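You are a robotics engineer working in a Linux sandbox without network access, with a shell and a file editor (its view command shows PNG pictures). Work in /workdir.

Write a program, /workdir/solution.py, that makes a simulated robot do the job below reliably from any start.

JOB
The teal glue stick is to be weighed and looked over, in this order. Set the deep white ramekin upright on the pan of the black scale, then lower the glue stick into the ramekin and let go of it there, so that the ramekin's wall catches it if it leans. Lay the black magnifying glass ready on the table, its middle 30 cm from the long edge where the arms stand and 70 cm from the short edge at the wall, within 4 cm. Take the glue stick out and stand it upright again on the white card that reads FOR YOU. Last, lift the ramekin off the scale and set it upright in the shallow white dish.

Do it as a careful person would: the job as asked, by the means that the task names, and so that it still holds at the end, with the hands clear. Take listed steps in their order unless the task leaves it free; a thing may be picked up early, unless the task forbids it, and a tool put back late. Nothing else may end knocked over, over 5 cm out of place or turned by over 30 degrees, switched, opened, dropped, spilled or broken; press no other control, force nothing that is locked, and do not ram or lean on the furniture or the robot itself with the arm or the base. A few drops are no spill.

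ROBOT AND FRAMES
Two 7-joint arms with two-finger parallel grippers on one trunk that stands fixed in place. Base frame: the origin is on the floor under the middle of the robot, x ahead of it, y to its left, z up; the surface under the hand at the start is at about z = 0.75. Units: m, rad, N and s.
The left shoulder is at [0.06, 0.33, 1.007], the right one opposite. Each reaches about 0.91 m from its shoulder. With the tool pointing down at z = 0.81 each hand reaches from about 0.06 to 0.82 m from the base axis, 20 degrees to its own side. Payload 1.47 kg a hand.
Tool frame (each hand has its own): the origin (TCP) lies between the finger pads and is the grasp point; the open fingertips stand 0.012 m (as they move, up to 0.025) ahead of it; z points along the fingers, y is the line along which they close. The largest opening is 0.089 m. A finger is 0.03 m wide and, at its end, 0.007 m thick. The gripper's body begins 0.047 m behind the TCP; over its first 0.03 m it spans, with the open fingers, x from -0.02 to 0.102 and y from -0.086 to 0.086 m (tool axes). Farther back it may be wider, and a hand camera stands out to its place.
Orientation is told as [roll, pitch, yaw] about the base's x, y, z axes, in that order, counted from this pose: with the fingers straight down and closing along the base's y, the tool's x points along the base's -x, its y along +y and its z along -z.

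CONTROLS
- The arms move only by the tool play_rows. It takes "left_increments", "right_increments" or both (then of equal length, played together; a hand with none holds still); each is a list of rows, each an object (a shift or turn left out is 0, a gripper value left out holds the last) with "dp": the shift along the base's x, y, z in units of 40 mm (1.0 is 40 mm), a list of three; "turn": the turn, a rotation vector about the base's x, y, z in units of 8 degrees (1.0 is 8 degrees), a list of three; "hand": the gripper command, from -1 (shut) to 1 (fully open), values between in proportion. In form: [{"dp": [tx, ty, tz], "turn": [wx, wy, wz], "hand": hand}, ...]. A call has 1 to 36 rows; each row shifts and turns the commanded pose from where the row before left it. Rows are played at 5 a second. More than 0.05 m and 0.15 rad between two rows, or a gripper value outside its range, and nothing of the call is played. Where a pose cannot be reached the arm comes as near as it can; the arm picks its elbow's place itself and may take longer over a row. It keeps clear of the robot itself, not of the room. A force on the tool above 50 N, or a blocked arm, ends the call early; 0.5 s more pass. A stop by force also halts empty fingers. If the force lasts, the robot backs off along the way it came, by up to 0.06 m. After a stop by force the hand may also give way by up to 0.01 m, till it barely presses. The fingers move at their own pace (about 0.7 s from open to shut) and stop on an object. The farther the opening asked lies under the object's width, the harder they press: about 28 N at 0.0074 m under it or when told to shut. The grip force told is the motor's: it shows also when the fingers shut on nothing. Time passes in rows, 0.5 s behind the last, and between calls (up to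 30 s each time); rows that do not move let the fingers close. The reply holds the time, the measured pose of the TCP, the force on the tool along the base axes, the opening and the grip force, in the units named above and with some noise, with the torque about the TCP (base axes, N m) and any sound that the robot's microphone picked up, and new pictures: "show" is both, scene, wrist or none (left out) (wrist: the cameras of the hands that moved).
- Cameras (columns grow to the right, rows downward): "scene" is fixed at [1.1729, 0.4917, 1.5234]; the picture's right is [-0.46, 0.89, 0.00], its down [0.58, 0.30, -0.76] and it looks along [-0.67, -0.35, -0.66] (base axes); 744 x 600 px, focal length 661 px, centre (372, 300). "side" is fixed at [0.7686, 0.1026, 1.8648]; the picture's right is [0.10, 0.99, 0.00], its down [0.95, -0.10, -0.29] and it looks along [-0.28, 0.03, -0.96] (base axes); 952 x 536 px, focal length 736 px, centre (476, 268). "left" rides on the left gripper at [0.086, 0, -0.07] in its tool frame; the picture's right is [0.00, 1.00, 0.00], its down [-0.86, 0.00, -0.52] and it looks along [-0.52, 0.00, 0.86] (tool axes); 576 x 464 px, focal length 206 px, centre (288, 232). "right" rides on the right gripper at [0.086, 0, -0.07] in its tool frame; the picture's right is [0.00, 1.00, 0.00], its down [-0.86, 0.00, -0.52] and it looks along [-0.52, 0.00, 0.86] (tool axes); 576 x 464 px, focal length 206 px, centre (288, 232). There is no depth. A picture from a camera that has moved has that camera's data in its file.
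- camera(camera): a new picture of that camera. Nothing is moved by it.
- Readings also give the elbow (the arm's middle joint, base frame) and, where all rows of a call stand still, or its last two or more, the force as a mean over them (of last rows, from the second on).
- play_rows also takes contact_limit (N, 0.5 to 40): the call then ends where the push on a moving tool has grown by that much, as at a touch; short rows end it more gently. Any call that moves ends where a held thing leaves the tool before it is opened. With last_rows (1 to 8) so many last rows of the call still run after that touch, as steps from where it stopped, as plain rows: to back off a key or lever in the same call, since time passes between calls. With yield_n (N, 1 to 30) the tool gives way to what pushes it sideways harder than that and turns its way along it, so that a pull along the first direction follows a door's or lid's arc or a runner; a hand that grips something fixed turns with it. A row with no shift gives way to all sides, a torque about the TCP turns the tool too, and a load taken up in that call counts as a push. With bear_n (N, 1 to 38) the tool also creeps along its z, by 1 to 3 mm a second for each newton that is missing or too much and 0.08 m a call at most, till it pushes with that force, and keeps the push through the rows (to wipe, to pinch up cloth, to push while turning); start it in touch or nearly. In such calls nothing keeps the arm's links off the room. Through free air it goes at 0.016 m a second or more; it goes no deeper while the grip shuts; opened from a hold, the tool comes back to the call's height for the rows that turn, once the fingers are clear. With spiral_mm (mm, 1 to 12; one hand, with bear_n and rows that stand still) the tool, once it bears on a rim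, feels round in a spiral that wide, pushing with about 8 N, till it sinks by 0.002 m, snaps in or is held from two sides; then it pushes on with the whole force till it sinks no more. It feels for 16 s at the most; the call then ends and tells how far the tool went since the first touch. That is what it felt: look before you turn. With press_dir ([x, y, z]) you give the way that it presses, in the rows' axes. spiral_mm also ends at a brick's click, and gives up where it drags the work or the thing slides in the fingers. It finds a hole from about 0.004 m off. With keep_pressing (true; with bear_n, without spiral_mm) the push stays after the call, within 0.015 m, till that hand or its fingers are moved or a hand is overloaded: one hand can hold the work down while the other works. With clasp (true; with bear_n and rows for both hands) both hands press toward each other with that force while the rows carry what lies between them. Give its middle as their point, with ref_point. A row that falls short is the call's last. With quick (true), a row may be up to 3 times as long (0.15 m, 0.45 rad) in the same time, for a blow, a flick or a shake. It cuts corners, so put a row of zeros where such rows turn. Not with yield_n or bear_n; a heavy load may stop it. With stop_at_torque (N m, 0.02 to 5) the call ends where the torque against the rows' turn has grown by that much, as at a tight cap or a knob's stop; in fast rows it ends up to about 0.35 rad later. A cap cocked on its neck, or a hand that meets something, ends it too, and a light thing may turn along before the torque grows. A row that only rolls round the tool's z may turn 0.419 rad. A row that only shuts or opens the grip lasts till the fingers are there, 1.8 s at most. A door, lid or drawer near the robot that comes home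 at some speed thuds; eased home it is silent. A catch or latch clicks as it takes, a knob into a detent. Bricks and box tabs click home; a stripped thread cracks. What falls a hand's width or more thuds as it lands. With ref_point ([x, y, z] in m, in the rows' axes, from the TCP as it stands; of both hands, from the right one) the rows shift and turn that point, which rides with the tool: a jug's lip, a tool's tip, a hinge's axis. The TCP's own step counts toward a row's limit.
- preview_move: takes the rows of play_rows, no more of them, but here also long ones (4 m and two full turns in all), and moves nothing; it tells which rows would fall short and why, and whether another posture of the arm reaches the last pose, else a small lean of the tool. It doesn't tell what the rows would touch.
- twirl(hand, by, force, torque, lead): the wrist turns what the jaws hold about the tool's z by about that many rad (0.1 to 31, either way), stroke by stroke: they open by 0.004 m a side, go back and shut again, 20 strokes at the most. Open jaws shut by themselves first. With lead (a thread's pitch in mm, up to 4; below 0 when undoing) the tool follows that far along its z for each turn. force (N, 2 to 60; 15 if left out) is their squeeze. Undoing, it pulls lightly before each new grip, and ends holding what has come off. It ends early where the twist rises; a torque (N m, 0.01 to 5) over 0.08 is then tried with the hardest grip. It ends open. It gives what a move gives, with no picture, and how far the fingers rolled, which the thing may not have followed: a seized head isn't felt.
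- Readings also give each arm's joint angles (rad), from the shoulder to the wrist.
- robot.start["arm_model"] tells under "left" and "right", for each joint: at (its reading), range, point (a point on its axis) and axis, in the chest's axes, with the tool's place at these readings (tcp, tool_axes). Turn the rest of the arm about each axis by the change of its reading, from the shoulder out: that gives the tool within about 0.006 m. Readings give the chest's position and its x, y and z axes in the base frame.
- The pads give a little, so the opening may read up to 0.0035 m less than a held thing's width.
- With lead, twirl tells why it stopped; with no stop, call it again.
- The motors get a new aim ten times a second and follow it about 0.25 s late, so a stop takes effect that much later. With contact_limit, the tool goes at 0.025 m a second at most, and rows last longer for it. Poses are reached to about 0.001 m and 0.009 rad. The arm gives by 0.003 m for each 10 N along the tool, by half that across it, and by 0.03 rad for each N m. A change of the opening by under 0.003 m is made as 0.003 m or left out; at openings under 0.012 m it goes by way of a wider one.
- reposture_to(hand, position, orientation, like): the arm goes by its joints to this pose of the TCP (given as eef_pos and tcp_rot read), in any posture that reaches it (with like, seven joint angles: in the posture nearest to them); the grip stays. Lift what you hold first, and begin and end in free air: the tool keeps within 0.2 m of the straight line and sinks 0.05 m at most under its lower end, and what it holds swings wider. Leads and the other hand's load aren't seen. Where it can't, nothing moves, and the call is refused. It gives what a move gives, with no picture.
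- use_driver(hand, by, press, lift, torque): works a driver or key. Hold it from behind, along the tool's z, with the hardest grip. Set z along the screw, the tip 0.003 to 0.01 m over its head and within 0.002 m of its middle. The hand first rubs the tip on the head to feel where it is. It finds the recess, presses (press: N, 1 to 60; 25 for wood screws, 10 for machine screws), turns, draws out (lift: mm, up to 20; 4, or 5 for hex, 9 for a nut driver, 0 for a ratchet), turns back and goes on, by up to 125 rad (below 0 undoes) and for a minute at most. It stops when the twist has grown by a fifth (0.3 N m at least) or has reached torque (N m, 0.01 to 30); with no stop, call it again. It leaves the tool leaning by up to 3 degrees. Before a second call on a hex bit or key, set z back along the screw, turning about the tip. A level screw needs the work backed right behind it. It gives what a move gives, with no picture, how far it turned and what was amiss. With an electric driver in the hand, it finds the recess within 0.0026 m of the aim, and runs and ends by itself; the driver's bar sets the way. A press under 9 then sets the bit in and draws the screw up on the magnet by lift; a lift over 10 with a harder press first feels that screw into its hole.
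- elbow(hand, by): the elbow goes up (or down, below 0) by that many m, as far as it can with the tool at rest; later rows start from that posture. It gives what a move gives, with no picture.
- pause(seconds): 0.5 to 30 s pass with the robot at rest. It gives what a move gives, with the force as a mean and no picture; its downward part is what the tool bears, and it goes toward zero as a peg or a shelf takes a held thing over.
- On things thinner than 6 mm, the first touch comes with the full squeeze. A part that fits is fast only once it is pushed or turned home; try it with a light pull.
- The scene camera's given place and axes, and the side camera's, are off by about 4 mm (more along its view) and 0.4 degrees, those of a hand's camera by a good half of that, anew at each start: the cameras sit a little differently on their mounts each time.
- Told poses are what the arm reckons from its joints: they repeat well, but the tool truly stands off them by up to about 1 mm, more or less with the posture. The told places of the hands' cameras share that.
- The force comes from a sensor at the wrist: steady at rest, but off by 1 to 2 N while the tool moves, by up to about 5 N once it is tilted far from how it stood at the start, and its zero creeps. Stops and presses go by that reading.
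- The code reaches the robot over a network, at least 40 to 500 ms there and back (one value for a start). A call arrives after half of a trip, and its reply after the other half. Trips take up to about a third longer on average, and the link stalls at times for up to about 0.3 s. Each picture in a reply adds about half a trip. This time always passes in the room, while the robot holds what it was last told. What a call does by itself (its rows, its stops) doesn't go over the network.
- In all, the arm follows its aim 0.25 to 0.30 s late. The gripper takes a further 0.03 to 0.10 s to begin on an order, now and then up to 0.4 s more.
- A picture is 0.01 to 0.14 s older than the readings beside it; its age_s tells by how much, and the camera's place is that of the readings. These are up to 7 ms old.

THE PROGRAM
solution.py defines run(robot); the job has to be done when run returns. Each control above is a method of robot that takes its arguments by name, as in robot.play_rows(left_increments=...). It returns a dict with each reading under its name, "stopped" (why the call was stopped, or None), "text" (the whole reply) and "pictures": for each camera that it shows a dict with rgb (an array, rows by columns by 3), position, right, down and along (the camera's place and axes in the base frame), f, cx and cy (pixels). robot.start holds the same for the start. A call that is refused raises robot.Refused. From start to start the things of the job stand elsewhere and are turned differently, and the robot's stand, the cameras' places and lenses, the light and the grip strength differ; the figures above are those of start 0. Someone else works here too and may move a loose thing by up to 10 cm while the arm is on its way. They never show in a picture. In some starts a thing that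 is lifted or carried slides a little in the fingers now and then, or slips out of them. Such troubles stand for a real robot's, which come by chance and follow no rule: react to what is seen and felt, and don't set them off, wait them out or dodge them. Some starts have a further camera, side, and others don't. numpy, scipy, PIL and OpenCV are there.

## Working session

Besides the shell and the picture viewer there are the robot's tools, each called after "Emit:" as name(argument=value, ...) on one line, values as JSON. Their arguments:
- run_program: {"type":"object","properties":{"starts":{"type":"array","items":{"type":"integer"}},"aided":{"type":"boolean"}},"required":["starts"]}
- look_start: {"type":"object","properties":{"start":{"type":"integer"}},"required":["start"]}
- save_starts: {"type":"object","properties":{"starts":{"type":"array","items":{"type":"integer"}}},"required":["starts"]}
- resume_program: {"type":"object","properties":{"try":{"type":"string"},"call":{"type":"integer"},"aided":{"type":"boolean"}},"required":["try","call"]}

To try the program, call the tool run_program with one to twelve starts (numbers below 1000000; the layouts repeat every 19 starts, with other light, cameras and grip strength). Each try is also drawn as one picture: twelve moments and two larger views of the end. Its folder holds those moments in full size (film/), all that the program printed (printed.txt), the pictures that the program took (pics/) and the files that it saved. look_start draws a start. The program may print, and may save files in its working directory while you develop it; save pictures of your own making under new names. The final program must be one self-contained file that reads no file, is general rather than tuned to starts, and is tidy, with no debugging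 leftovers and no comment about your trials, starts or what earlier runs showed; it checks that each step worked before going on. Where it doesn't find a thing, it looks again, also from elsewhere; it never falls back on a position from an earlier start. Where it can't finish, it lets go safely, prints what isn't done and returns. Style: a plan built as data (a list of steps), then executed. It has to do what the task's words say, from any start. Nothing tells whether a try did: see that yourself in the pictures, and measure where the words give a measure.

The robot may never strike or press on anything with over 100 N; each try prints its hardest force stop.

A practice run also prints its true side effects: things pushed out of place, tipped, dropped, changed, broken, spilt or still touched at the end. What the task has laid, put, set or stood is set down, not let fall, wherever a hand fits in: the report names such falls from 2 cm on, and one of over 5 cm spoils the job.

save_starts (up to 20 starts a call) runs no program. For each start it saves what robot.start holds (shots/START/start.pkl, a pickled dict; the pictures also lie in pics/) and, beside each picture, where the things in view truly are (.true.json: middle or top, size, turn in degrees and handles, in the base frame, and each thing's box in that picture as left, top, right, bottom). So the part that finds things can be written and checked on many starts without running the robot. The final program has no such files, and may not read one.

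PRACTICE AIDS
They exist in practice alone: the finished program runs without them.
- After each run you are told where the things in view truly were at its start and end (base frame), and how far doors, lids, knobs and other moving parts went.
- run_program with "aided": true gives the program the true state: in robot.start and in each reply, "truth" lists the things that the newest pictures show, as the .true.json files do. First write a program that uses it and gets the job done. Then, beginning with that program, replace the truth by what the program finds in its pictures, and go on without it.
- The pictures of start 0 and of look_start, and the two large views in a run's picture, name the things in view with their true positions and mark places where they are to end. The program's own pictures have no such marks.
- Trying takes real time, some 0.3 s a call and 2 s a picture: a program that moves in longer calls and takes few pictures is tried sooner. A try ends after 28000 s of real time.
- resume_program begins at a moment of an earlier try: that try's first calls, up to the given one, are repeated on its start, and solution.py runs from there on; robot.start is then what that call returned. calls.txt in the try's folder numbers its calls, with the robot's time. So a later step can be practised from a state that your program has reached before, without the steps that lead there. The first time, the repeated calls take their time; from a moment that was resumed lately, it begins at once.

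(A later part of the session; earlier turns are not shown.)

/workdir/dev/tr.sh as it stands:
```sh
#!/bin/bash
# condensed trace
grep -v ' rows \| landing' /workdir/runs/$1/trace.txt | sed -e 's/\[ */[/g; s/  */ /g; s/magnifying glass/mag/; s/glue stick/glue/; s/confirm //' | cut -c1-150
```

Emit:
run_program(starts=[190,191,192,193,194,195,196,197,198,199])

```text
start 190: the program ran to its end; ended at 252 s after 177 calls; force stops 0; side effects: none; picture: runs/014_start190/film.png
truly, at the start (base frame, m): bead bowl middle [0.687, 0.251, 0.773], turned -135.0 degrees; bead scale pan top [0.578, 0.04, 0.768], turned -90.0 degrees; glue stick middle [0.496, 0.212, 0.798], turned 109.0 degrees; magnifying glass middle [0.515, 0.493, 0.759], turned 52.0 degrees; craft table top [0.92, 0.04, 0.75], turned 90.0 degrees; gift card middle [0.563, -0.307, 0.751], turned 136.0 degrees; dish top [0.575, -0.134, 0.758], turned -97.0 degrees; bead scale tare button middle [0.474, -0.015, 0.769], slid to -0.0 (shut 0.0, open 0.002); bead dish middle [0.575, -0.134, 0.762], turned -97.0 degrees; bead scale middle [0.56, 0.04, 0.759], turned -90.0 degrees; rubber stamp middle [0.68, -0.19, 0.786], turned -90.0 degrees; ink pad middle [0.74, -0.09, 0.757], turned 90.0 degrees; green travel loom middle [0.678, -0.298, 0.765], turned 178.0 degrees; ink pad lid middle [0.814, -0.09, 0.754], turned to 180.0 degrees (shut 0.0, open 180.0)
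truly, at the end (base frame, m): bead bowl middle [0.575, -0.134, 0.789], turned 179.0 degrees; bead scale pan top [0.578, 0.04, 0.768], turned -90.0 degrees; glue stick middle [0.563, -0.306, 0.801], turned 64.0 degrees; magnifying glass middle [0.704, 0.192, 0.759], turned -15.0 degrees; craft table top [0.92, 0.04, 0.75], turned 90.0 degrees; gift card middle [0.563, -0.307, 0.751], turned 136.0 degrees; dish top [0.575, -0.133, 0.758], turned -97.0 degrees; green travel loom middle [0.678, -0.298, 0.765], turned 178.0 degrees
truly, parts that move: bead scale tare button slides from 0 (shut) to 2 (open) mm: -0 at the start, -0 to -0 on the way, -0 at the end; ink pad lid turns from 0 (shut) to 180 (open) degrees: 180 at the start, 180 to 180 on the way, 180 at the end; start key of the curing box slides from 0 (shut) to 2 (open) mm: -0 at the start, -0 to -0 on the way, -0 at the end; press lever turns from 0 (shut) to 62 (open) degrees: -0 at the start, -0 to -0 on the way, -0 at the end; curing drawer slides from 0 (shut) to 115 (open) mm: 0 at the start, 0 to 0 on the way, 0 at the end; press ram slides from 0 (shut) to 22 (open) mm: 0 at the start, 0 to 0 on the way, 0 at the end; sliding die slides from 0 (shut) to 100 (open) mm: 0 at the start, 0 to 0 on the way, 0 at the end; bead box lid turns from 0 (shut) to 186 (open) degrees: 186 at the start, 186 to 186 on the way, 186 at the end
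[122] The magnifying glass is not where it was last seen.
[251] The job is done.

start 191: the program ran to its end; ended at 265 s after 172 calls; force stops 0; side effects: none; picture: runs/014_start191/film.png
truly, at the start (base frame, m): bead bowl middle [0.612, 0.203, 0.773], turned -119.0 degrees; bead scale pan top [0.578, 0.04, 0.768], turned -90.0 degrees; glue stick middle [0.691, 0.317, 0.798], turned -73.0 degrees; magnifying glass middle [0.584, 0.468, 0.759], turned -117.0 degrees; craft table top [0.92, 0.04, 0.75], turned 90.0 degrees; gift card middle [0.567, -0.348, 0.751], turned 165.0 degrees; dish top [0.58, -0.161, 0.758], turned -68.0 degrees; bead scale tare button middle [0.474, -0.015, 0.769], slid to -0.0 (shut 0.0, open 0.002); bead dish middle [0.58, -0.161, 0.762], turned -68.0 degrees; bead scale middle [0.56, 0.04, 0.759], turned -90.0 degrees; rubber stamp middle [0.68, -0.19, 0.786], turned -90.0 degrees
truly, at the end (base frame, m): bead bowl middle [0.581, -0.16, 0.789], turned -151.0 degrees; bead scale pan top [0.578, 0.04, 0.768], turned -90.0 degrees; glue stick middle [0.568, -0.348, 0.801], turned -134.0 degrees; magnifying glass middle [0.703, 0.185, 0.759], turned 150.0 degrees; craft table top [0.92, 0.04, 0.75], turned 90.0 degrees; gift card middle [0.567, -0.348, 0.751], turned 165.0 degrees; dish top [0.581, -0.16, 0.758], turned -68.0 degrees; bead dish middle [0.581, -0.16, 0.762], turned -68.0 degrees; green travel loom middle [0.678, -0.298, 0.765], turned 178.0 degrees
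truly, parts that move: bead scale tare button slides from 0 (shut) to 2 (open) mm: -0 at the start, -0 to -0 on the way, -0 at the end; start key of the curing box slides from 0 (shut) to 2 (open) mm: -0 at the start, -0 to -0 on the way, -0 at the end; press lever turns from 0 (shut) to 62 (open) degrees: -0 at the start, -0 to -0 on the way, -0 at the end; curing drawer slides from 0 (shut) to 115 (open) mm: 0 at the start, 0 to 0 on the way, 0 at the end; press ram slides from 0 (shut) to 22 (open) mm: 0 at the start, 0 to 0 on the way, 0 at the end; sliding die slides from 0 (shut) to 100 (open) mm: 0 at the start, 0 to 0 on the way, 0 at the end; bead box lid turns from 0 (shut) to 186 (open) degrees: 186 at the start, 186 to 186 on the way, 186 at the end; ink pad lid turns from 0 (shut) to 180 (open) degrees: 180 at the start, 180 to 180 on the way, 180 at the end
[264] The job is done.

start 192: the program ran to its end; ended at 271 s after 163 calls; force stops 0; side effects: none; picture: runs/014_start192/film.png
truly, at the start (base frame, m): bead bowl middle [0.774, 0.208, 0.773], turned 36.0 degrees; bead scale pan top [0.578, -0.01, 0.768], turned -90.0 degrees; glue stick middle [0.444, 0.231, 0.798], turned 36.0 degrees; magnifying glass middle [0.592, 0.405, 0.759], turned -93.0 degrees; craft table top [0.92, -0.01, 0.75], turned 90.0 degrees; gift card middle [0.455, -0.401, 0.751], turned 158.0 degrees; dish top [0.524, -0.254, 0.758], turned 46.0 degrees; bead scale tare button middle [0.474, -0.065, 0.769], slid to -0.0 (shut 0.0, open 0.002); bead dish middle [0.524, -0.254, 0.762], turned 46.0 degrees; bead scale middle [0.56, -0.01, 0.759], turned -90.0 degrees; rubber stamp middle [0.68, -0.24, 0.786], turned -90.0 degrees; press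 lever middle [0.857, 0.42, 0.94], turned to -0.0 degrees (shut 0.0, open 62.0)
truly, at the end (base frame, m): bead bowl middle [0.525, -0.253, 0.789], turned 3.0 degrees; bead scale pan top [0.578, -0.01, 0.768], turned -90.0 degrees; glue stick middle [0.455, -0.403, 0.801], turned -24.0 degrees; magnifying glass middle [0.702, 0.137, 0.759], turned -15.0 degrees; craft table top [0.92, -0.01, 0.75], turned 90.0 degrees; gift card middle [0.455, -0.401, 0.751], turned 158.0 degrees; dish top [0.525, -0.253, 0.758], turned 46.0 degrees; bead dish middle [0.525, -0.253, 0.762], turned 46.0 degrees; green travel loom middle [0.678, -0.348, 0.765], turned 178.0 degrees
truly, parts that move: bead scale tare button slides from 0 (shut) to 2 (open) mm: -0 at the start, -0 to -0 on the way, -0 at the end; press lever turns from 0 (shut) to 62 (open) degrees: -0 at the start, -0 to -0 on the way, -0 at the end; start key of the curing box slides from 0 (shut) to 2 (open) mm: -0 at the start, -0 to -0 on the way, -0 at the end; curing drawer slides from 0 (shut) to 115 (open) mm: 0 at the start, 0 to 0 on the way, 0 at the end; press ram slides from 0 (shut) to 22 (open) mm: 0 at the start, 0 to 0 on the way, 0 at the end; bead box lid turns from 0 (shut) to 186 (open) degrees: 186 at the start, 186 to 186 on the way, 186 at the end; ink pad lid turns from 0 (shut) to 180 (open) degrees: 180 at the start, 180 to 180 on the way, 180 at the end; sliding die slides from 0 (shut) to 100 (open) mm: 0 at the start, 0 to 0 on the way, 0 at the end
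[270] The job is done.

start 193: the program ran to its end; ended at 238 s after 163 calls; force stops 0; side effects: none; picture: runs/014_start193/film.png
truly, at the start (base frame, m): bead bowl middle [0.66, 0.225, 0.773], turned 29.0 degrees; bead scale pan top [0.578, 0.04, 0.768], turned -90.0 degrees; glue stick middle [0.45, 0.2, 0.798], turned -95.0 degrees; magnifying glass middle [0.487, 0.416, 0.759], turned 108.0 degrees; craft table top [0.92, 0.04, 0.75], turned 90.0 degrees; gift card middle [0.56, -0.298, 0.751], turned -108.0 degrees; dish top [0.553, -0.153, 0.758], turned 160.0 degrees; bead scale tare button middle [0.474, -0.015, 0.769], slid to -0.0 (shut 0.0, open 0.002); bead dish middle [0.553, -0.153, 0.762], turned 160.0 degrees; bead scale middle [0.56, 0.04, 0.759], turned -90.0 degrees; rubber stamp middle [0.68, -0.19, 0.786], turned -90.0 degrees
truly, at the end (base frame, m): bead bowl middle [0.553, -0.153, 0.789], turned 14.0 degrees; bead scale pan top [0.578, 0.04, 0.768], turned -90.0 degrees; glue stick middle [0.561, -0.299, 0.801], turned -140.0 degrees; magnifying glass middle [0.704, 0.188, 0.759], turned -30.0 degrees; craft table top [0.92, 0.04, 0.75], turned 90.0 degrees; gift card middle [0.56, -0.298, 0.751], turned -108.0 degrees; dish top [0.553, -0.153, 0.758], turned 160.0 degrees; bead dish middle [0.553, -0.153, 0.762], turned 160.0 degrees; green travel loom middle [0.678, -0.298, 0.765], turned 178.0 degrees
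truly, parts that move: bead scale tare button slides from 0 (shut) to 2 (open) mm: -0 at the start, -0 to -0 on the way, -0 at the end; start key of the curing box slides from 0 (shut) to 2 (open) mm: -0 at the start, -0 to -0 on the way, -0 at the end; press lever turns from 0 (shut) to 62 (open) degrees: -0 at the start, -0 to -0 on the way, -0 at the end; curing drawer slides from 0 (shut) to 115 (open) mm: 0 at the start, 0 to 0 on the way, 0 at the end; press ram slides from 0 (shut) to 22 (open) mm: 0 at the start, 0 to 0 on the way, 0 at the end; sliding die slides from 0 (shut) to 100 (open) mm: 0 at the start, 0 to 0 on the way, 0 at the end; bead box lid turns from 0 (shut) to 186 (open) degrees: 186 at the start, 186 to 186 on the way, 186 at the end; ink pad lid turns from 0 (shut) to 180 (open) degrees: 180 at the start, 180 to 180 on the way, 180 at the end
[238] The job is done.

start 194: the program ran to its end; ended at 228 s after 178 calls; force stops 0; side effects: none; picture: runs/014_start194/film.png
truly, at the start (base frame, m): bead bowl middle [0.705, 0.23, 0.773], turned 19.0 degrees; bead scale pan top [0.578, -0.06, 0.768], turned -90.0 degrees; glue stick middle [0.69, 0.092, 0.798], turned 12.0 degrees; magnifying glass middle [0.46, 0.189, 0.759], turned 110.0 degrees; craft table top [0.92, -0.06, 0.75], turned 90.0 degrees; gift card middle [0.5, -0.367, 0.751], turned 163.0 degrees; dish top [0.593, -0.227, 0.758], turned 178.0 degrees; bead scale tare button middle [0.474, -0.115, 0.769], slid to -0.0 (shut 0.0, open 0.002); bead scale middle [0.56, -0.06, 0.759], turned -90.0 degrees; bead dish middle [0.593, -0.227, 0.762], turned 178.0 degrees
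truly, at the end (base frame, m): bead bowl middle [0.594, -0.227, 0.789], turned -27.0 degrees; bead scale pan top [0.578, -0.06, 0.768], turned -90.0 degrees; glue stick middle [0.5, -0.368, 0.801], turned -33.0 degrees; magnifying glass middle [0.696, 0.088, 0.759], turned 150.0 degrees; craft table top [0.92, -0.06, 0.75], turned 90.0 degrees; gift card middle [0.5, -0.367, 0.751], turned 163.0 degrees; dish top [0.593, -0.227, 0.758], turned 177.0 degrees; bead dish middle [0.593, -0.227, 0.762], turned 177.0 degrees; bead scale tare button middle [0.474, -0.115, 0.769], slid to -0.0 (shut 0.0, open 0.002); green travel loom middle [0.678, -0.398, 0.765], turned 178.0 degrees; rubber stamp middle [0.68, -0.29, 0.786], turned -90.0 degrees; start key of the curing box middle [0.755, 0.525, 0.849], slid to -0.0 (shut 0.0, open 0.002)
truly, parts that move: bead scale tare button slides from 0 (shut) to 2 (open) mm: -0 at the start, -0 to -0 on the way, -0 at the end; start key of the curing box slides from 0 (shut) to 2 (open) mm: -0 at the start, -0 to -0 on the way, -0 at the end; curing drawer slides from 0 (shut) to 115 (open) mm: 0 at the start, 0 to 0 on the way, 0 at the end; press lever turns from 0 (shut) to 62 (open) degrees: -0 at the start, -0 to -0 on the way, -0 at the end; press ram slides from 0 (shut) to 22 (open) mm: 0 at the start, 0 to 0 on the way, 0 at the end; sliding die slides from 0 (shut) to 100 (open) mm: 0 at the start, 0 to 0 on the way, 0 at the end; bead box lid turns from 0 (shut) to 186 (open) degrees: 186 at the start, 186 to 186 on the way, 186 at the end; ink pad lid turns from 0 (shut) to 180 (open) degrees: 180 at the start, 180 to 180 on the way, 180 at the end
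[228] The job is done.

start 195: the program ran to its end; ended at 283 s after 184 calls; force stops 0; side effects: none; picture: runs/014_start195/film.png
truly, at the start (base frame, m): bead bowl middle [0.444, 0.254, 0.773], turned 90.0 degrees; bead scale pan top [0.578, -0.06, 0.768], turned -90.0 degrees; glue stick middle [0.683, 0.164, 0.798], turned 127.0 degrees; magnifying glass middle [0.443, 0.463, 0.759], turned -91.0 degrees; craft table top [0.92, -0.06, 0.75], turned 90.0 degrees; gift card middle [0.47, -0.27, 0.751], turned 90.0 degrees; dish top [0.568, -0.288, 0.758], turned -176.0 degrees; bead scale tare button middle [0.474, -0.115, 0.769], slid to -0.0 (shut 0.0, open 0.002); bead scale middle [0.56, -0.06, 0.759], turned -90.0 degrees; bead dish middle [0.568, -0.288, 0.762], turned -176.0 degrees
truly, at the end (base frame, m): bead bowl middle [0.568, -0.288, 0.789], turned 86.0 degrees; bead scale pan top [0.578, -0.06, 0.768], turned -90.0 degrees; glue stick middle [0.47, -0.272, 0.801], turned 96.0 degrees; magnifying glass middle [0.702, 0.087, 0.759], turned -30.0 degrees; craft table top [0.92, -0.06, 0.75], turned 90.0 degrees; gift card middle [0.47, -0.27, 0.751], turned 90.0 degrees; dish top [0.568, -0.288, 0.758], turned -176.0 degrees; bead dish middle [0.568, -0.288, 0.762], turned -176.0 degrees; bead scale tare button middle [0.474, -0.115, 0.769], slid to -0.0 (shut 0.0, open 0.002); green travel loom middle [0.678, -0.398, 0.765], turned 178.0 degrees; rubber stamp middle [0.68, -0.29, 0.786], turned -90.0 degrees; start key of the curing box middle [0.755, 0.525, 0.849], slid to -0.0 (shut 0.0, open 0.002)
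truly, parts that move: bead scale tare button slides from 0 (shut) to 2 (open) mm: -0 at the start, -0 to -0 on the way, -0 at the end; start key of the curing box slides from 0 (shut) to 2 (open) mm: -0 at the start, -0 to -0 on the way, -0 at the end; curing drawer slides from 0 (shut) to 115 (open) mm: 0 at the start, 0 to 0 on the way, 0 at the end; press lever turns from 0 (shut) to 62 (open) degrees: -0 at the start, -0 to -0 on the way, -0 at the end; ink pad lid turns from 0 (shut) to 180 (open) degrees: 180 at the start, 180 to 180 on the way, 180 at the end; bead box lid turns from 0 (shut) to 186 (open) degrees: 186 at the start, 186 to 186 on the way, 186 at the end; press ram slides from 0 (shut) to 22 (open) mm: 0 at the start, 0 to 0 on the way, 0 at the end; sliding die slides from 0 (shut) to 100 (open) mm: 0 at the start, 0 to 0 on the way, 0 at the end
[144] The magnifying glass slipped out of the fingers.
[282] The job is done.

start 196: the program ran to its end; ended at 219 s after 163 calls; force stops 0; side effects: none; picture: runs/014_start196/film.png
truly, at the start (base frame, m): bead bowl middle [0.729, 0.148, 0.773], turned 42.0 degrees; bead scale pan top [0.578, -0.06, 0.768], turned -90.0 degrees; glue stick middle [0.622, 0.114, 0.798], turned 67.0 degrees; magnifying glass middle [0.493, 0.296, 0.759], turned -57.0 degrees; craft table top [0.92, -0.06, 0.75], turned 90.0 degrees; gift card middle [0.492, -0.392, 0.751], turned 95.0 degrees; dish top [0.573, -0.252, 0.758], turned 2.0 degrees; bead scale tare button middle [0.474, -0.115, 0.769], slid to -0.0 (shut 0.0, open 0.002); bead scale middle [0.56, -0.06, 0.759], turned -90.0 degrees; bead dish middle [0.573, -0.252, 0.762], turned 2.0 degrees; wired bead bangle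 middle [0.667, 0.748, 1.305], turned 90.0 degrees
truly, at the end (base frame, m): bead bowl middle [0.574, -0.251, 0.789], turned 26.0 degrees; bead scale pan top [0.578, -0.06, 0.768], turned -90.0 degrees; glue stick middle [0.493, -0.392, 0.801], turned 23.0 degrees; magnifying glass middle [0.698, 0.086, 0.759], turned -30.0 degrees; craft table top [0.92, -0.06, 0.75], turned 90.0 degrees; gift card middle [0.492, -0.392, 0.751], turned 95.0 degrees; dish top [0.574, -0.251, 0.758], turned 2.0 degrees; bead dish middle [0.574, -0.251, 0.762], turned 2.0 degrees; bead scale tare button middle [0.474, -0.115, 0.769], slid to -0.0 (shut 0.0, open 0.002); green travel loom middle [0.678, -0.398, 0.765], turned 178.0 degrees; rubber stamp middle [0.68, -0.29, 0.786], turned -90.0 degrees; start key of the curing box middle [0.755, 0.525, 0.849], slid to -0.0 (shut 0.0, open 0.002)
truly, parts that move: bead scale tare button slides from 0 (shut) to 2 (open) mm: -0 at the start, -0 to -0 on the way, -0 at the end; start key of the curing box slides from 0 (shut) to 2 (open) mm: -0 at the start, -0 to -0 on the way, -0 at the end; curing drawer slides from 0 (shut) to 115 (open) mm: 0 at the start, 0 to 0 on the way, 0 at the end; press lever turns from 0 (shut) to 62 (open) degrees: -0 at the start, -0 to -0 on the way, -0 at the end; press ram slides from 0 (shut) to 22 (open) mm: 0 at the start, 0 to 0 on the way, 0 at the end; sliding die slides from 0 (shut) to 100 (open) mm: 0 at the start, 0 to 0 on the way, 0 at the end; bead box lid turns from 0 (shut) to 186 (open) degrees: 186 at the start, 186 to 186 on the way, 186 at the end; ink pad lid turns from 0 (shut) to 180 (open) degrees: 180 at the start, 180 to 180 on the way, 180 at the end
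[219] The job is done.

start 197: the program ran to its end; ended at 312 s after 180 calls; force stops 0; side effects: none; picture: runs/014_start197/film.png
truly, at the start (base frame, m): bead bowl middle [0.445, 0.251, 0.773], turned 12.0 degrees; bead scale pan top [0.578, -0.01, 0.768], turned -90.0 degrees; glue stick middle [0.702, -0.036, 0.798], turned 90.0 degrees; magnifying glass middle [0.546, 0.479, 0.759], turned -32.0 degrees; craft table top [0.92, -0.01, 0.75], turned 90.0 degrees; gift card middle [0.454, -0.343, 0.751], turned -23.0 degrees; dish top [0.59, -0.19, 0.758], turned 90.0 degrees; bead scale tare button middle [0.474, -0.065, 0.769], slid to -0.0 (shut 0.0, open 0.002); bead dish middle [0.59, -0.19, 0.762], turned 90.0 degrees; bead scale middle [0.56, -0.01, 0.759], turned -90.0 degrees
truly, at the end (base frame, m): bead bowl middle [0.591, -0.189, 0.789], turned -16.0 degrees; bead scale pan top [0.578, -0.01, 0.768], turned -90.0 degrees; glue stick middle [0.455, -0.342, 0.801], turned 74.0 degrees; magnifying glass middle [0.698, 0.136, 0.759], turned -30.0 degrees; craft table top [0.92, -0.01, 0.75], turned 90.0 degrees; gift card middle [0.454, -0.343, 0.751], turned -23.0 degrees; dish top [0.591, -0.189, 0.758], turned 90.0 degrees; bead dish middle [0.591, -0.189, 0.762], turned 90.0 degrees; green travel loom middle [0.678, -0.348, 0.765], turned 178.0 degrees
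truly, parts that move: bead scale tare button slides from 0 (shut) to 2 (open) mm: -0 at the start, -0 to -0 on the way, -0 at the end; start key of the curing box slides from 0 (shut) to 2 (open) mm: -0 at the start, -0 to -0 on the way, -0 at the end; curing drawer slides from 0 (shut) to 115 (open) mm: 0 at the start, 0 to 0 on the way, 0 at the end; press lever turns from 0 (shut) to 62 (open) degrees: -0 at the start, -0 to -0 on the way, -0 at the end; press ram slides from 0 (shut) to 22 (open) mm: 0 at the start, 0 to 0 on the way, 0 at the end; ink pad lid turns from 0 (shut) to 180 (open) degrees: 180 at the start, 180 to 180 on the way, 180 at the end; bead box lid turns from 0 (shut) to 186 (open) degrees: 186 at the start, 186 to 186 on the way, 186 at the end; sliding die slides from 0 (shut) to 100 (open) mm: 0 at the start, 0 to 0 on the way, 0 at the end
[62] The ramekin is not where it was last seen.
[309] The job is done.

start 198: the program ran to its end; ended at 289 s after 162 calls; force stops 0; side effects: none; picture: runs/014_start198/film.png
truly, at the start (base frame, m): bead bowl middle [0.521, 0.533, 0.773], turned 147.0 degrees; bead scale pan top [0.528, 0.04, 0.768], turned -90.0 degrees; glue stick middle [0.599, 0.178, 0.798], turned -109.0 degrees; magnifying glass middle [0.546, 0.27, 0.759], turned 6.0 degrees; craft table top [0.87, 0.04, 0.75], turned 90.0 degrees; gift card middle [0.429, -0.296, 0.751], turned 98.0 degrees; dish top [0.456, -0.132, 0.758], turned 7.0 degrees; bead scale tare button middle [0.424, -0.015, 0.769], slid to -0.0 (shut 0.0, open 0.002); bead scale middle [0.51, 0.04, 0.759], turned -90.0 degrees; bead dish middle [0.456, -0.132, 0.762], turned 7.0 degrees; rubber stamp middle [0.63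, -0.19, 0.786], turned -90.0 degrees; ink pad middle [0.69, -0.09, 0.757], turned 90.0 degrees; ink pad lid middle [0.764, -0.09, 0.754], turned to 180.0 degrees (shut 0.0, open 180.0); green travel loom middle [0.628, -0.298, 0.765], turned 178.0 degrees
truly, at the end (base frame, m): bead bowl middle [0.457, -0.132, 0.789], turned 95.0 degrees; bead scale pan top [0.528, 0.04, 0.768], turned -90.0 degrees; glue stick middle [0.43, -0.299, 0.801], turned -157.0 degrees; magnifying glass middle [0.644, 0.183, 0.759], turned 0.0 degrees; craft table top [0.87, 0.04, 0.75], turned 90.0 degrees; gift card middle [0.429, -0.296, 0.751], turned 98.0 degrees; dish top [0.456, -0.132, 0.758], turned 7.0 degrees; green travel loom middle [0.628, -0.298, 0.765], turned 178.0 degrees; bead dish middle [0.456, -0.132, 0.762], turned 7.0 degrees; box lid middle [0.66, -0.55, 0.782], turned 90.0 degrees; start key of the curing box middle [0.705, 0.625, 0.849], slid to -0.0 (shut 0.0, open 0.002); wired bead bangle middle [0.69, -0.395, 0.757], turned 130.0 degrees; rubber stamp middle [0.63, -0.19, 0.786], turned -90.0 degrees
truly, parts that move: bead scale tare button slides from 0 (shut) to 2 (open) mm: -0 at the start, -0 to -0 on the way, -0 at the end; ink pad lid turns from 0 (shut) to 180 (open) degrees: 180 at the start, 180 to 180 on the way, 180 at the end; start key of the curing box slides from 0 (shut) to 2 (open) mm: -0 at the start, -0 to -0 on the way, -0 at the end; press lever turns from 0 (shut) to 62 (open) degrees: -0 at the start, -0 to -0 on the way, -0 at the end; curing drawer slides from 0 (shut) to 115 (open) mm: 0 at the start, 0 to 0 on the way, 0 at the end; press ram slides from 0 (shut) to 22 (open) mm: 0 at the start, 0 to 0 on the way, 0 at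 the end; sliding die slides from 0 (shut) to 100 (open) mm: 0 at the start, 0 to 0 on the way, 0 at the end; bead box lid turns from 0 (shut) to 186 (open) degrees: 186 at the start, 186 to 186 on the way, 186 at the end
[286] The job is done.

start 199: the program ran to its end; ended at 287 s after 168 calls; force stops 0; side effects: none; picture: runs/014_start199/film.png
truly, at the start (base frame, m): bead bowl middle [0.45, 0.259, 0.773], turned 82.0 degrees; bead scale pan top [0.578, -0.01, 0.768], turned -90.0 degrees; glue stick middle [0.767, 0.215, 0.798], turned 45.0 degrees; magnifying glass middle [0.487, 0.46, 0.759], turned 27.0 degrees; craft table top [0.92, -0.01, 0.75], turned 90.0 degrees; gift card middle [0.553, -0.207, 0.751], turned -162.0 degrees; dish top [0.566, -0.384, 0.758], turned 99.0 degrees; bead scale tare button middle [0.474, -0.065, 0.769], slid to -0.0 (shut 0.0, open 0.002); bead scale middle [0.56, -0.01, 0.759], turned -90.0 degrees; rubber stamp middle [0.68, -0.24, 0.786], turned -90.0 degrees
truly, at the end (base frame, m): bead bowl middle [0.566, -0.384, 0.789], turned 4.0 degrees; bead scale pan top [0.578, -0.01, 0.768], turned -90.0 degrees; glue stick middle [0.554, -0.208, 0.801], turned 0.0 degrees; magnifying glass middle [0.706, 0.137, 0.759], turned -30.0 degrees; craft table top [0.92, -0.01, 0.75], turned 90.0 degrees; gift card middle [0.553, -0.207, 0.751], turned -162.0 degrees; dish top [0.566, -0.384, 0.758], turned 99.0 degrees; bead dish middle [0.566, -0.384, 0.762], turned 99.0 degrees; green travel loom middle [0.678, -0.348, 0.765], turned 178.0 degrees
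truly, parts that move: bead scale tare button slides from 0 (shut) to 2 (open) mm: -0 at the start, -0 to -0 on the way, -0 at the end; start key of the curing box slides from 0 (shut) to 2 (open) mm: -0 at the start, -0 to -0 on the way, -0 at the end; curing drawer slides from 0 (shut) to 115 (open) mm: 0 at the start, 0 to 0 on the way, 0 at the end; press lever turns from 0 (shut) to 62 (open) degrees: -0 at the start, -0 to -0 on the way, -0 at the end; press ram slides from 0 (shut) to 22 (open) mm: 0 at the start, 0 to 0 on the way, 0 at the end; ink pad lid turns from 0 (shut) to 180 (open) degrees: 180 at the start, 180 to 180 on the way, 180 at the end; bead box lid turns from 0 (shut) to 186 (open) degrees: 186 at the start, 186 to 186 on the way, 186 at the end; sliding die slides from 0 (shut) to 100 (open) mm: 0 at the start, 0 to 0 on the way, 0 at the end
[284] The job is done.
```

```bash
cd /workdir; dev/tr.sh 014_start195 | sed -n 1,200p | cut -c1-110; for s in 190 191 192 193 194 196 197 198 199; do echo $s $(grep -c SEARCH runs/014_start$s/trace.txt) $(grep -c 'False' runs/014_start$s/trace.txt); done
```

```text
[18|8] SEARCH table corner () True [0.402 0.788 0.75 ] q0.70 s1.00 d3.2 0.2s
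[18|8] SEARCH scale () True [0.558 -0.061 0.75 ] q0.60 s1.00 d3.2 6.4s
[18|8] SEARCH card () True [0.471 -0.271 0.75 ] q0.93 s1.00 d3.2 5.1s
[18|8] SEARCH dish () True [0.567 -0.288 0.75 ] q0.92 s1.00 d3.5 1.1s
[18|8] SEARCH ramekin () True [0.444 0.256 0.75 ] q0.76 s1.00 d2.8 1.4s
[18|8] SEARCH mag () True [0.444 0.464 0.75 ] q0.63 s1.00 d2.7 12.1s
[18|8] SEARCH glue () True [0.678 0.177 0.75 ] q0.93 s1.00 d12.3 0.7s
[18|9] GRASP set the ramekin on the pan of the scale False ('left', array([0.416, 0.228, 0.793, -0.506, 0.06 ,
[53|13] ramekin True [0.444 0.253 0.75 ] q0.84 s0.93 d1.5 
[56|16] ramekin True [0.444 0.254 0.75 ] q0.77 s0.93 d1.3 
[61|19] ramekin True [0.443 0.253 0.75 ] q0.67 s0.74 d1.1 
[71|25] scale True [0.56 -0.06 0.75] q0.86 s0.62 d1.4 
[71|25] in hand ramekin [-28. -28. 42.] 
[82|33] ramekin True [0.58 -0.06 0.768] q0.84 s0.94 d1.5 
[82|33] scale True [0.56 -0.06 0.75] q0.81 s0.90 d1.6 
[82|33] >> Done: set the ramekin on the pan of the scale
[82|34] GRASP lower the glue into the ramekin False ('left', array([0.678, 0.177, 0.828, -0.542, 0. , 0. ])) 0
[88|38] glue True [0.683 0.164 0.75 ] q0.83 s1.00 d1.7 
[91|41] glue True [0.683 0.164 0.75 ] q0.87 s1.00 d1.5 
[96|44] glue True [0.683 0.163 0.75 ] q0.88 s1.00 d1.2 
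[106|50] ramekin True [0.579 -0.06 0.768] q0.87 s0.78 d1.6 
[106|50] in hand glue [0. 0. 77.] 
[118|58] glue True [0.579 -0.059 0.776] q0.65 s0.98 d1.7 
[118|58] ramekin True [0.579 -0.06 0.768] q0.89 s0.85 d1.8 
[118|58] >> Done: lower the glue into the ramekin
[118|59] GRASP lay the mag ready False ('left', array([0.444, 0.477, 0.778, -1.945, 0. , 0. ])) 0.0s
[126|63] mag True [0.442 0.464 0.75 ] q0.71 s1.00 d1.4 
[129|66] mag True [0.443 0.464 0.75 ] q0.70 s1.00 d1.2 
[134|69] mag True [0.443 0.464 0.75 ] q0.63 s1.00 d0.9 
[144|75] >> The mag slipped out of the fingers.
[145|80] SEARCH mag (0.15,) True [0.439 0.469 0.75 ] q0.72 s0.91 d1.6 0.7s
[145|81] GRASP lay the mag ready False ('left', array([0.439, 0.482, 0.778, -1.942, 0. , 0. ])) 0.1s
[151|85] mag True [0.439 0.469 0.75 ] q0.71 s1.00 d1.4 
[154|88] mag True [0.44 0.469 0.75 ] q0.71 s1.00 d1.2 
[160|91] mag True [0.439 0.469 0.75 ] q0.62 s1.00 d0.9 
[171|97] in hand mag [-14. -1. 27.] 
[185|105] mag True [0.701 0.087 0.75 ] q0.77 s1.00 d1.4 
[185|105] >> Done: lay the mag ready
[193|108] GRASP stand the glue on the card False ('right', array([0.579, -0.059, 0.854, -1.789, 0. , 0. ])) 0.
[200|112] glue True [0.58 -0.06 0.776] q0.62 s0.94 d1.7 
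[203|115] glue True [0.58 -0.06 0.776] q0.64 s0.92 d1.5 
[208|118] glue True [0.58 -0.062 0.776] q0.69 s0.96 d1.2 
[217|124] card True [0.469 -0.27 0.75 ] q0.94 s0.72 d1.5 
[217|124] in hand glue [2. -3. 82.] 
[228|132] glue True [0.47 -0.273 0.752] q0.67 s1.00 d1.7 
[228|132] card True [0.469 -0.271 0.75 ] q0.94 s0.85 d1.7 
[228|132] >> Done: stand the glue on the card
[228|133] GRASP set the ramekin in the dish False ('right', array([0.545, -0.08 , 0.811, -1.524, 0.06 , 0. ]))
[234|137] ramekin True [0.579 -0.061 0.768] q0.84 s0.93 d1.5 
[237|140] ramekin True [0.579 -0.061 0.768] q0.77 s0.93 d1.3 
[242|143] ramekin True [0.579 -0.061 0.768] q0.70 s0.79 d1.1 
[251|149] dish True [0.567 -0.288 0.75 ] q0.91 s0.47 d1.4 
[251|149] in hand ramekin [-20. -35. 45.] 
[262|157] ramekin True [0.568 -0.289 0.766] q0.69 s0.78 d1.5 
[262|157] dish True [0.567 -0.289 0.75 ] q0.89 s0.50 d1.6 
[262|157] >> Done: set the ramekin in the dish
[269|164] SEARCH mag (0.15,) True [0.701 0.087 0.75 ] q0.77 s1.00 d1.4 0.5s
[272|169] SEARCH glue (0.15,) True [0.47 -0.273 0.752] q0.67 s1.00 d1.7 0.3s
[275|174] SEARCH card (0.15,) True [0.469 -0.271 0.75 ] q0.94 s0.85 d1.7 0.3s
[278|179] SEARCH ramekin (0.15,) True [0.568 -0.289 0.766] q0.69 s0.78 d1.5 0.3s
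[282|184] SEARCH dish (0.15,) True [0.567 -0.289 0.75 ] q0.89 s0.50 d1.6 0.2s
[282|184] >> The job is done.
190 13 17
191 14 17
192 12 15
193 12 15
194 15 18
196 12 15
197 13 17
198 12 15
199 13 16
```

View /workdir/runs/014_start195/film.png

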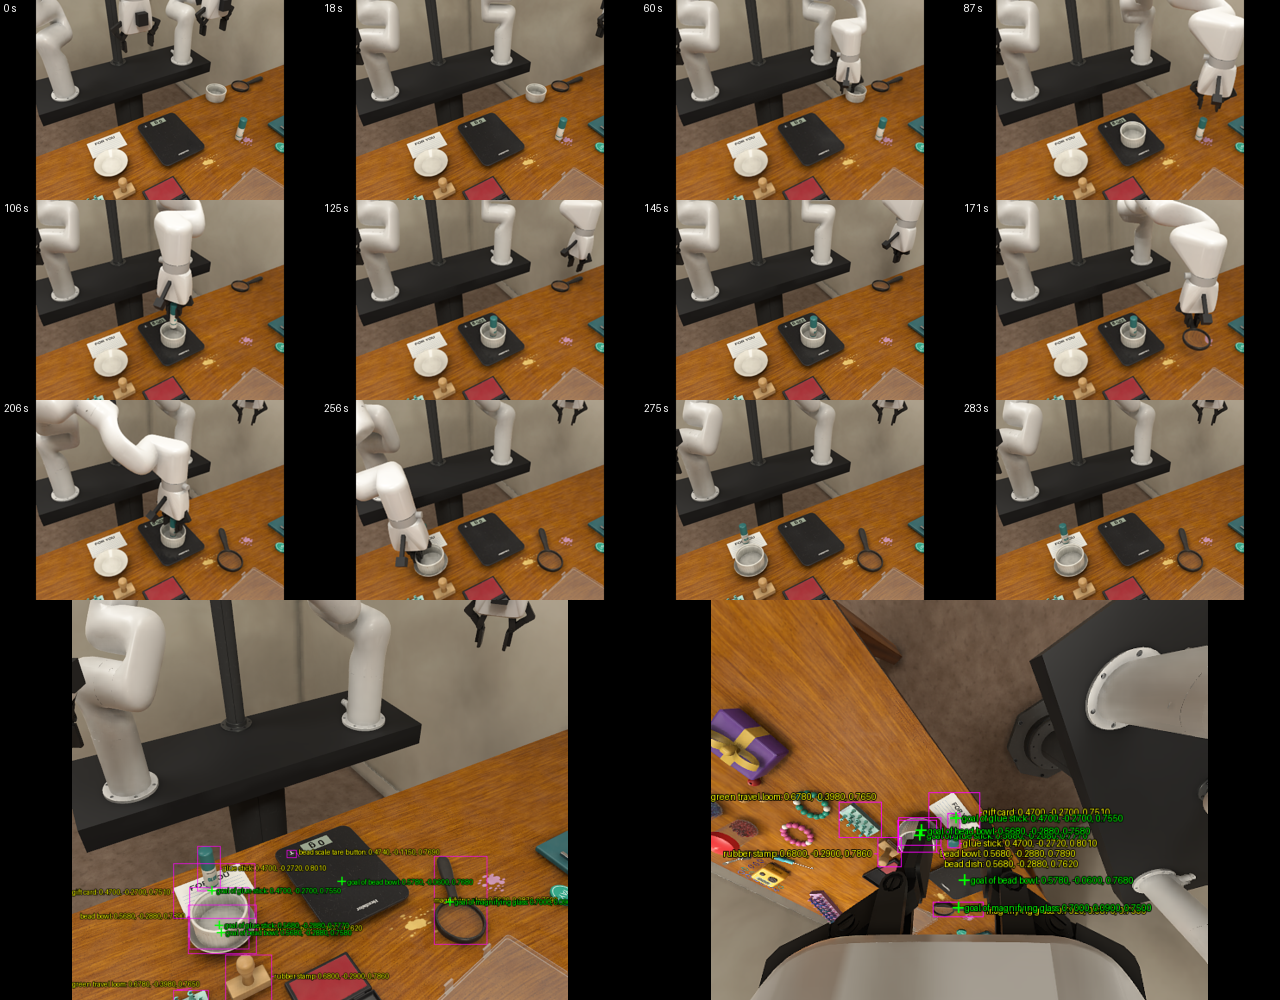

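```bash
cd /workdir; grep -n '|7[0-6]\]' runs/014_start195/trace.txt | cut -c1-260; for s in 190 191 194 197 199; do echo == $s; dev/tr.sh 014_start$s | grep -v 'GRASP' | grep -B1 -A1 ' False\|>> The [mr]' | cut -c1-100; done
```

```text
65:[136|70]  rows left 1 [0.443 0.477 0.779] w 0.0197 F [-0.4, 0.0, 0.1] q [0.6, 0.3, -0.9, 2.4, 0.4, 0.6, -2.3] 
66:[136|71] landing lay the magnifying glass ready False [ 0.69   0.094  0.779 -0.168 -0.007 -0.   ] 0.0s
67:[138|72]  rows left 4 [0.442 0.477 0.814] w 0.0 F [-0.1, -0.1, 0.0] q [0.7, 0.2, -1.1, 2.4, 0.2, 0.6, -2.1] stopped in row 4 (left hand): the held thing 
68:[144|75]  rows left 6 [0.443 0.477 0.893] w 0.0 F [-0.2, 0.0, -0.2] q [0.7, -0.2, -1.1, 2.4, -0.2, 0.9, -1.8] 
69:[144|75] >> The magnifying glass slipped out of the fingers.
== 190
[118|64] mag True [0.515 0.494 0.75 ] q0.71 s1.00 d1.4 
[120|67] mag False [0.515 0.494 0.75 ] q0.71 s1.00 d1.4 
[122|72] SEARCH mag (0.15,) True [0.52 0.423 0.75 ] q0.61 s0.76 d1.4 0.9s
[122|72] >> The mag is not where it was last seen.
[128|78] mag True [0.52 0.424 0.75 ] q0.72 s1.00 d1.4 
== 191
[124|63] mag True [0.585 0.472 0.75 ] q0.68 s0.96 d1.4 
[127|66] mag False [0.585 0.472 0.75 ] q0.68 s0.96 d1.4 
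[129|71] SEARCH mag (0.15,) True [0.585 0.471 0.75 ] q0.58 s1.00 d1.3 0.6s
[136|74] mag False [0.585 0.471 0.75 ] q0.58 s1.00 d1.3 
[137|79] SEARCH mag (0.15,) True [0.585 0.472 0.75 ] q0.54 s1.00 d1.0 0.8s
== 194
[98|51] in hand glue [1. 1. 77.] 
[109|59] glue False [0.578 -0.058 0.776] q0.00 s0.00 dinf 
[110|64] SEARCH glue (0.15,) True [0.579 -0.058 0.776] q0.60 s0.94 d1.7 1.6s
--
[119|69] mag True [0.46 0.189 0.75 ] q0.63 s1.00 d1.5 
[121|72] mag False [0.46 0.189 0.75 ] q0.63 s1.00 d1.5 
[123|77] SEARCH mag (0.15,) True [0.46 0.188 0.75 ] q0.59 s1.00 d1.3 1.0s
[128|80] mag False [0.46 0.188 0.75 ] q0.59 s1.00 d1.3 
[130|85] SEARCH mag (0.15,) True [0.46 0.188 0.75 ] q0.57 s0.75 d1.0 1.0s
== 197
[56|13] ramekin True [0.446 0.251 0.75 ] q0.85 s0.93 d1.5 
[60|16] ramekin False [0.446 0.251 0.75 ] q0.85 s0.93 d1.5 
[62|21] SEARCH ramekin (0.15,) True [0.483 0.202 0.75 ] q0.88 s1.00 d1.2 0.8s
[62|21] >> The ramekin is not where it was last seen.
[72|27] ramekin True [0.484 0.202 0.75 ] q0.85 s0.93 d1.5 
== 199
[114|50] in hand glue [-0. 1. 80.] 
[127|58] glue False [0.58 -0.012 0.776] q0.00 s0.00 dinf 
[129|63] SEARCH glue (0.15,) True [0.579 -0.012 0.768] q0.55 s0.90 d1.9 1.7s
```

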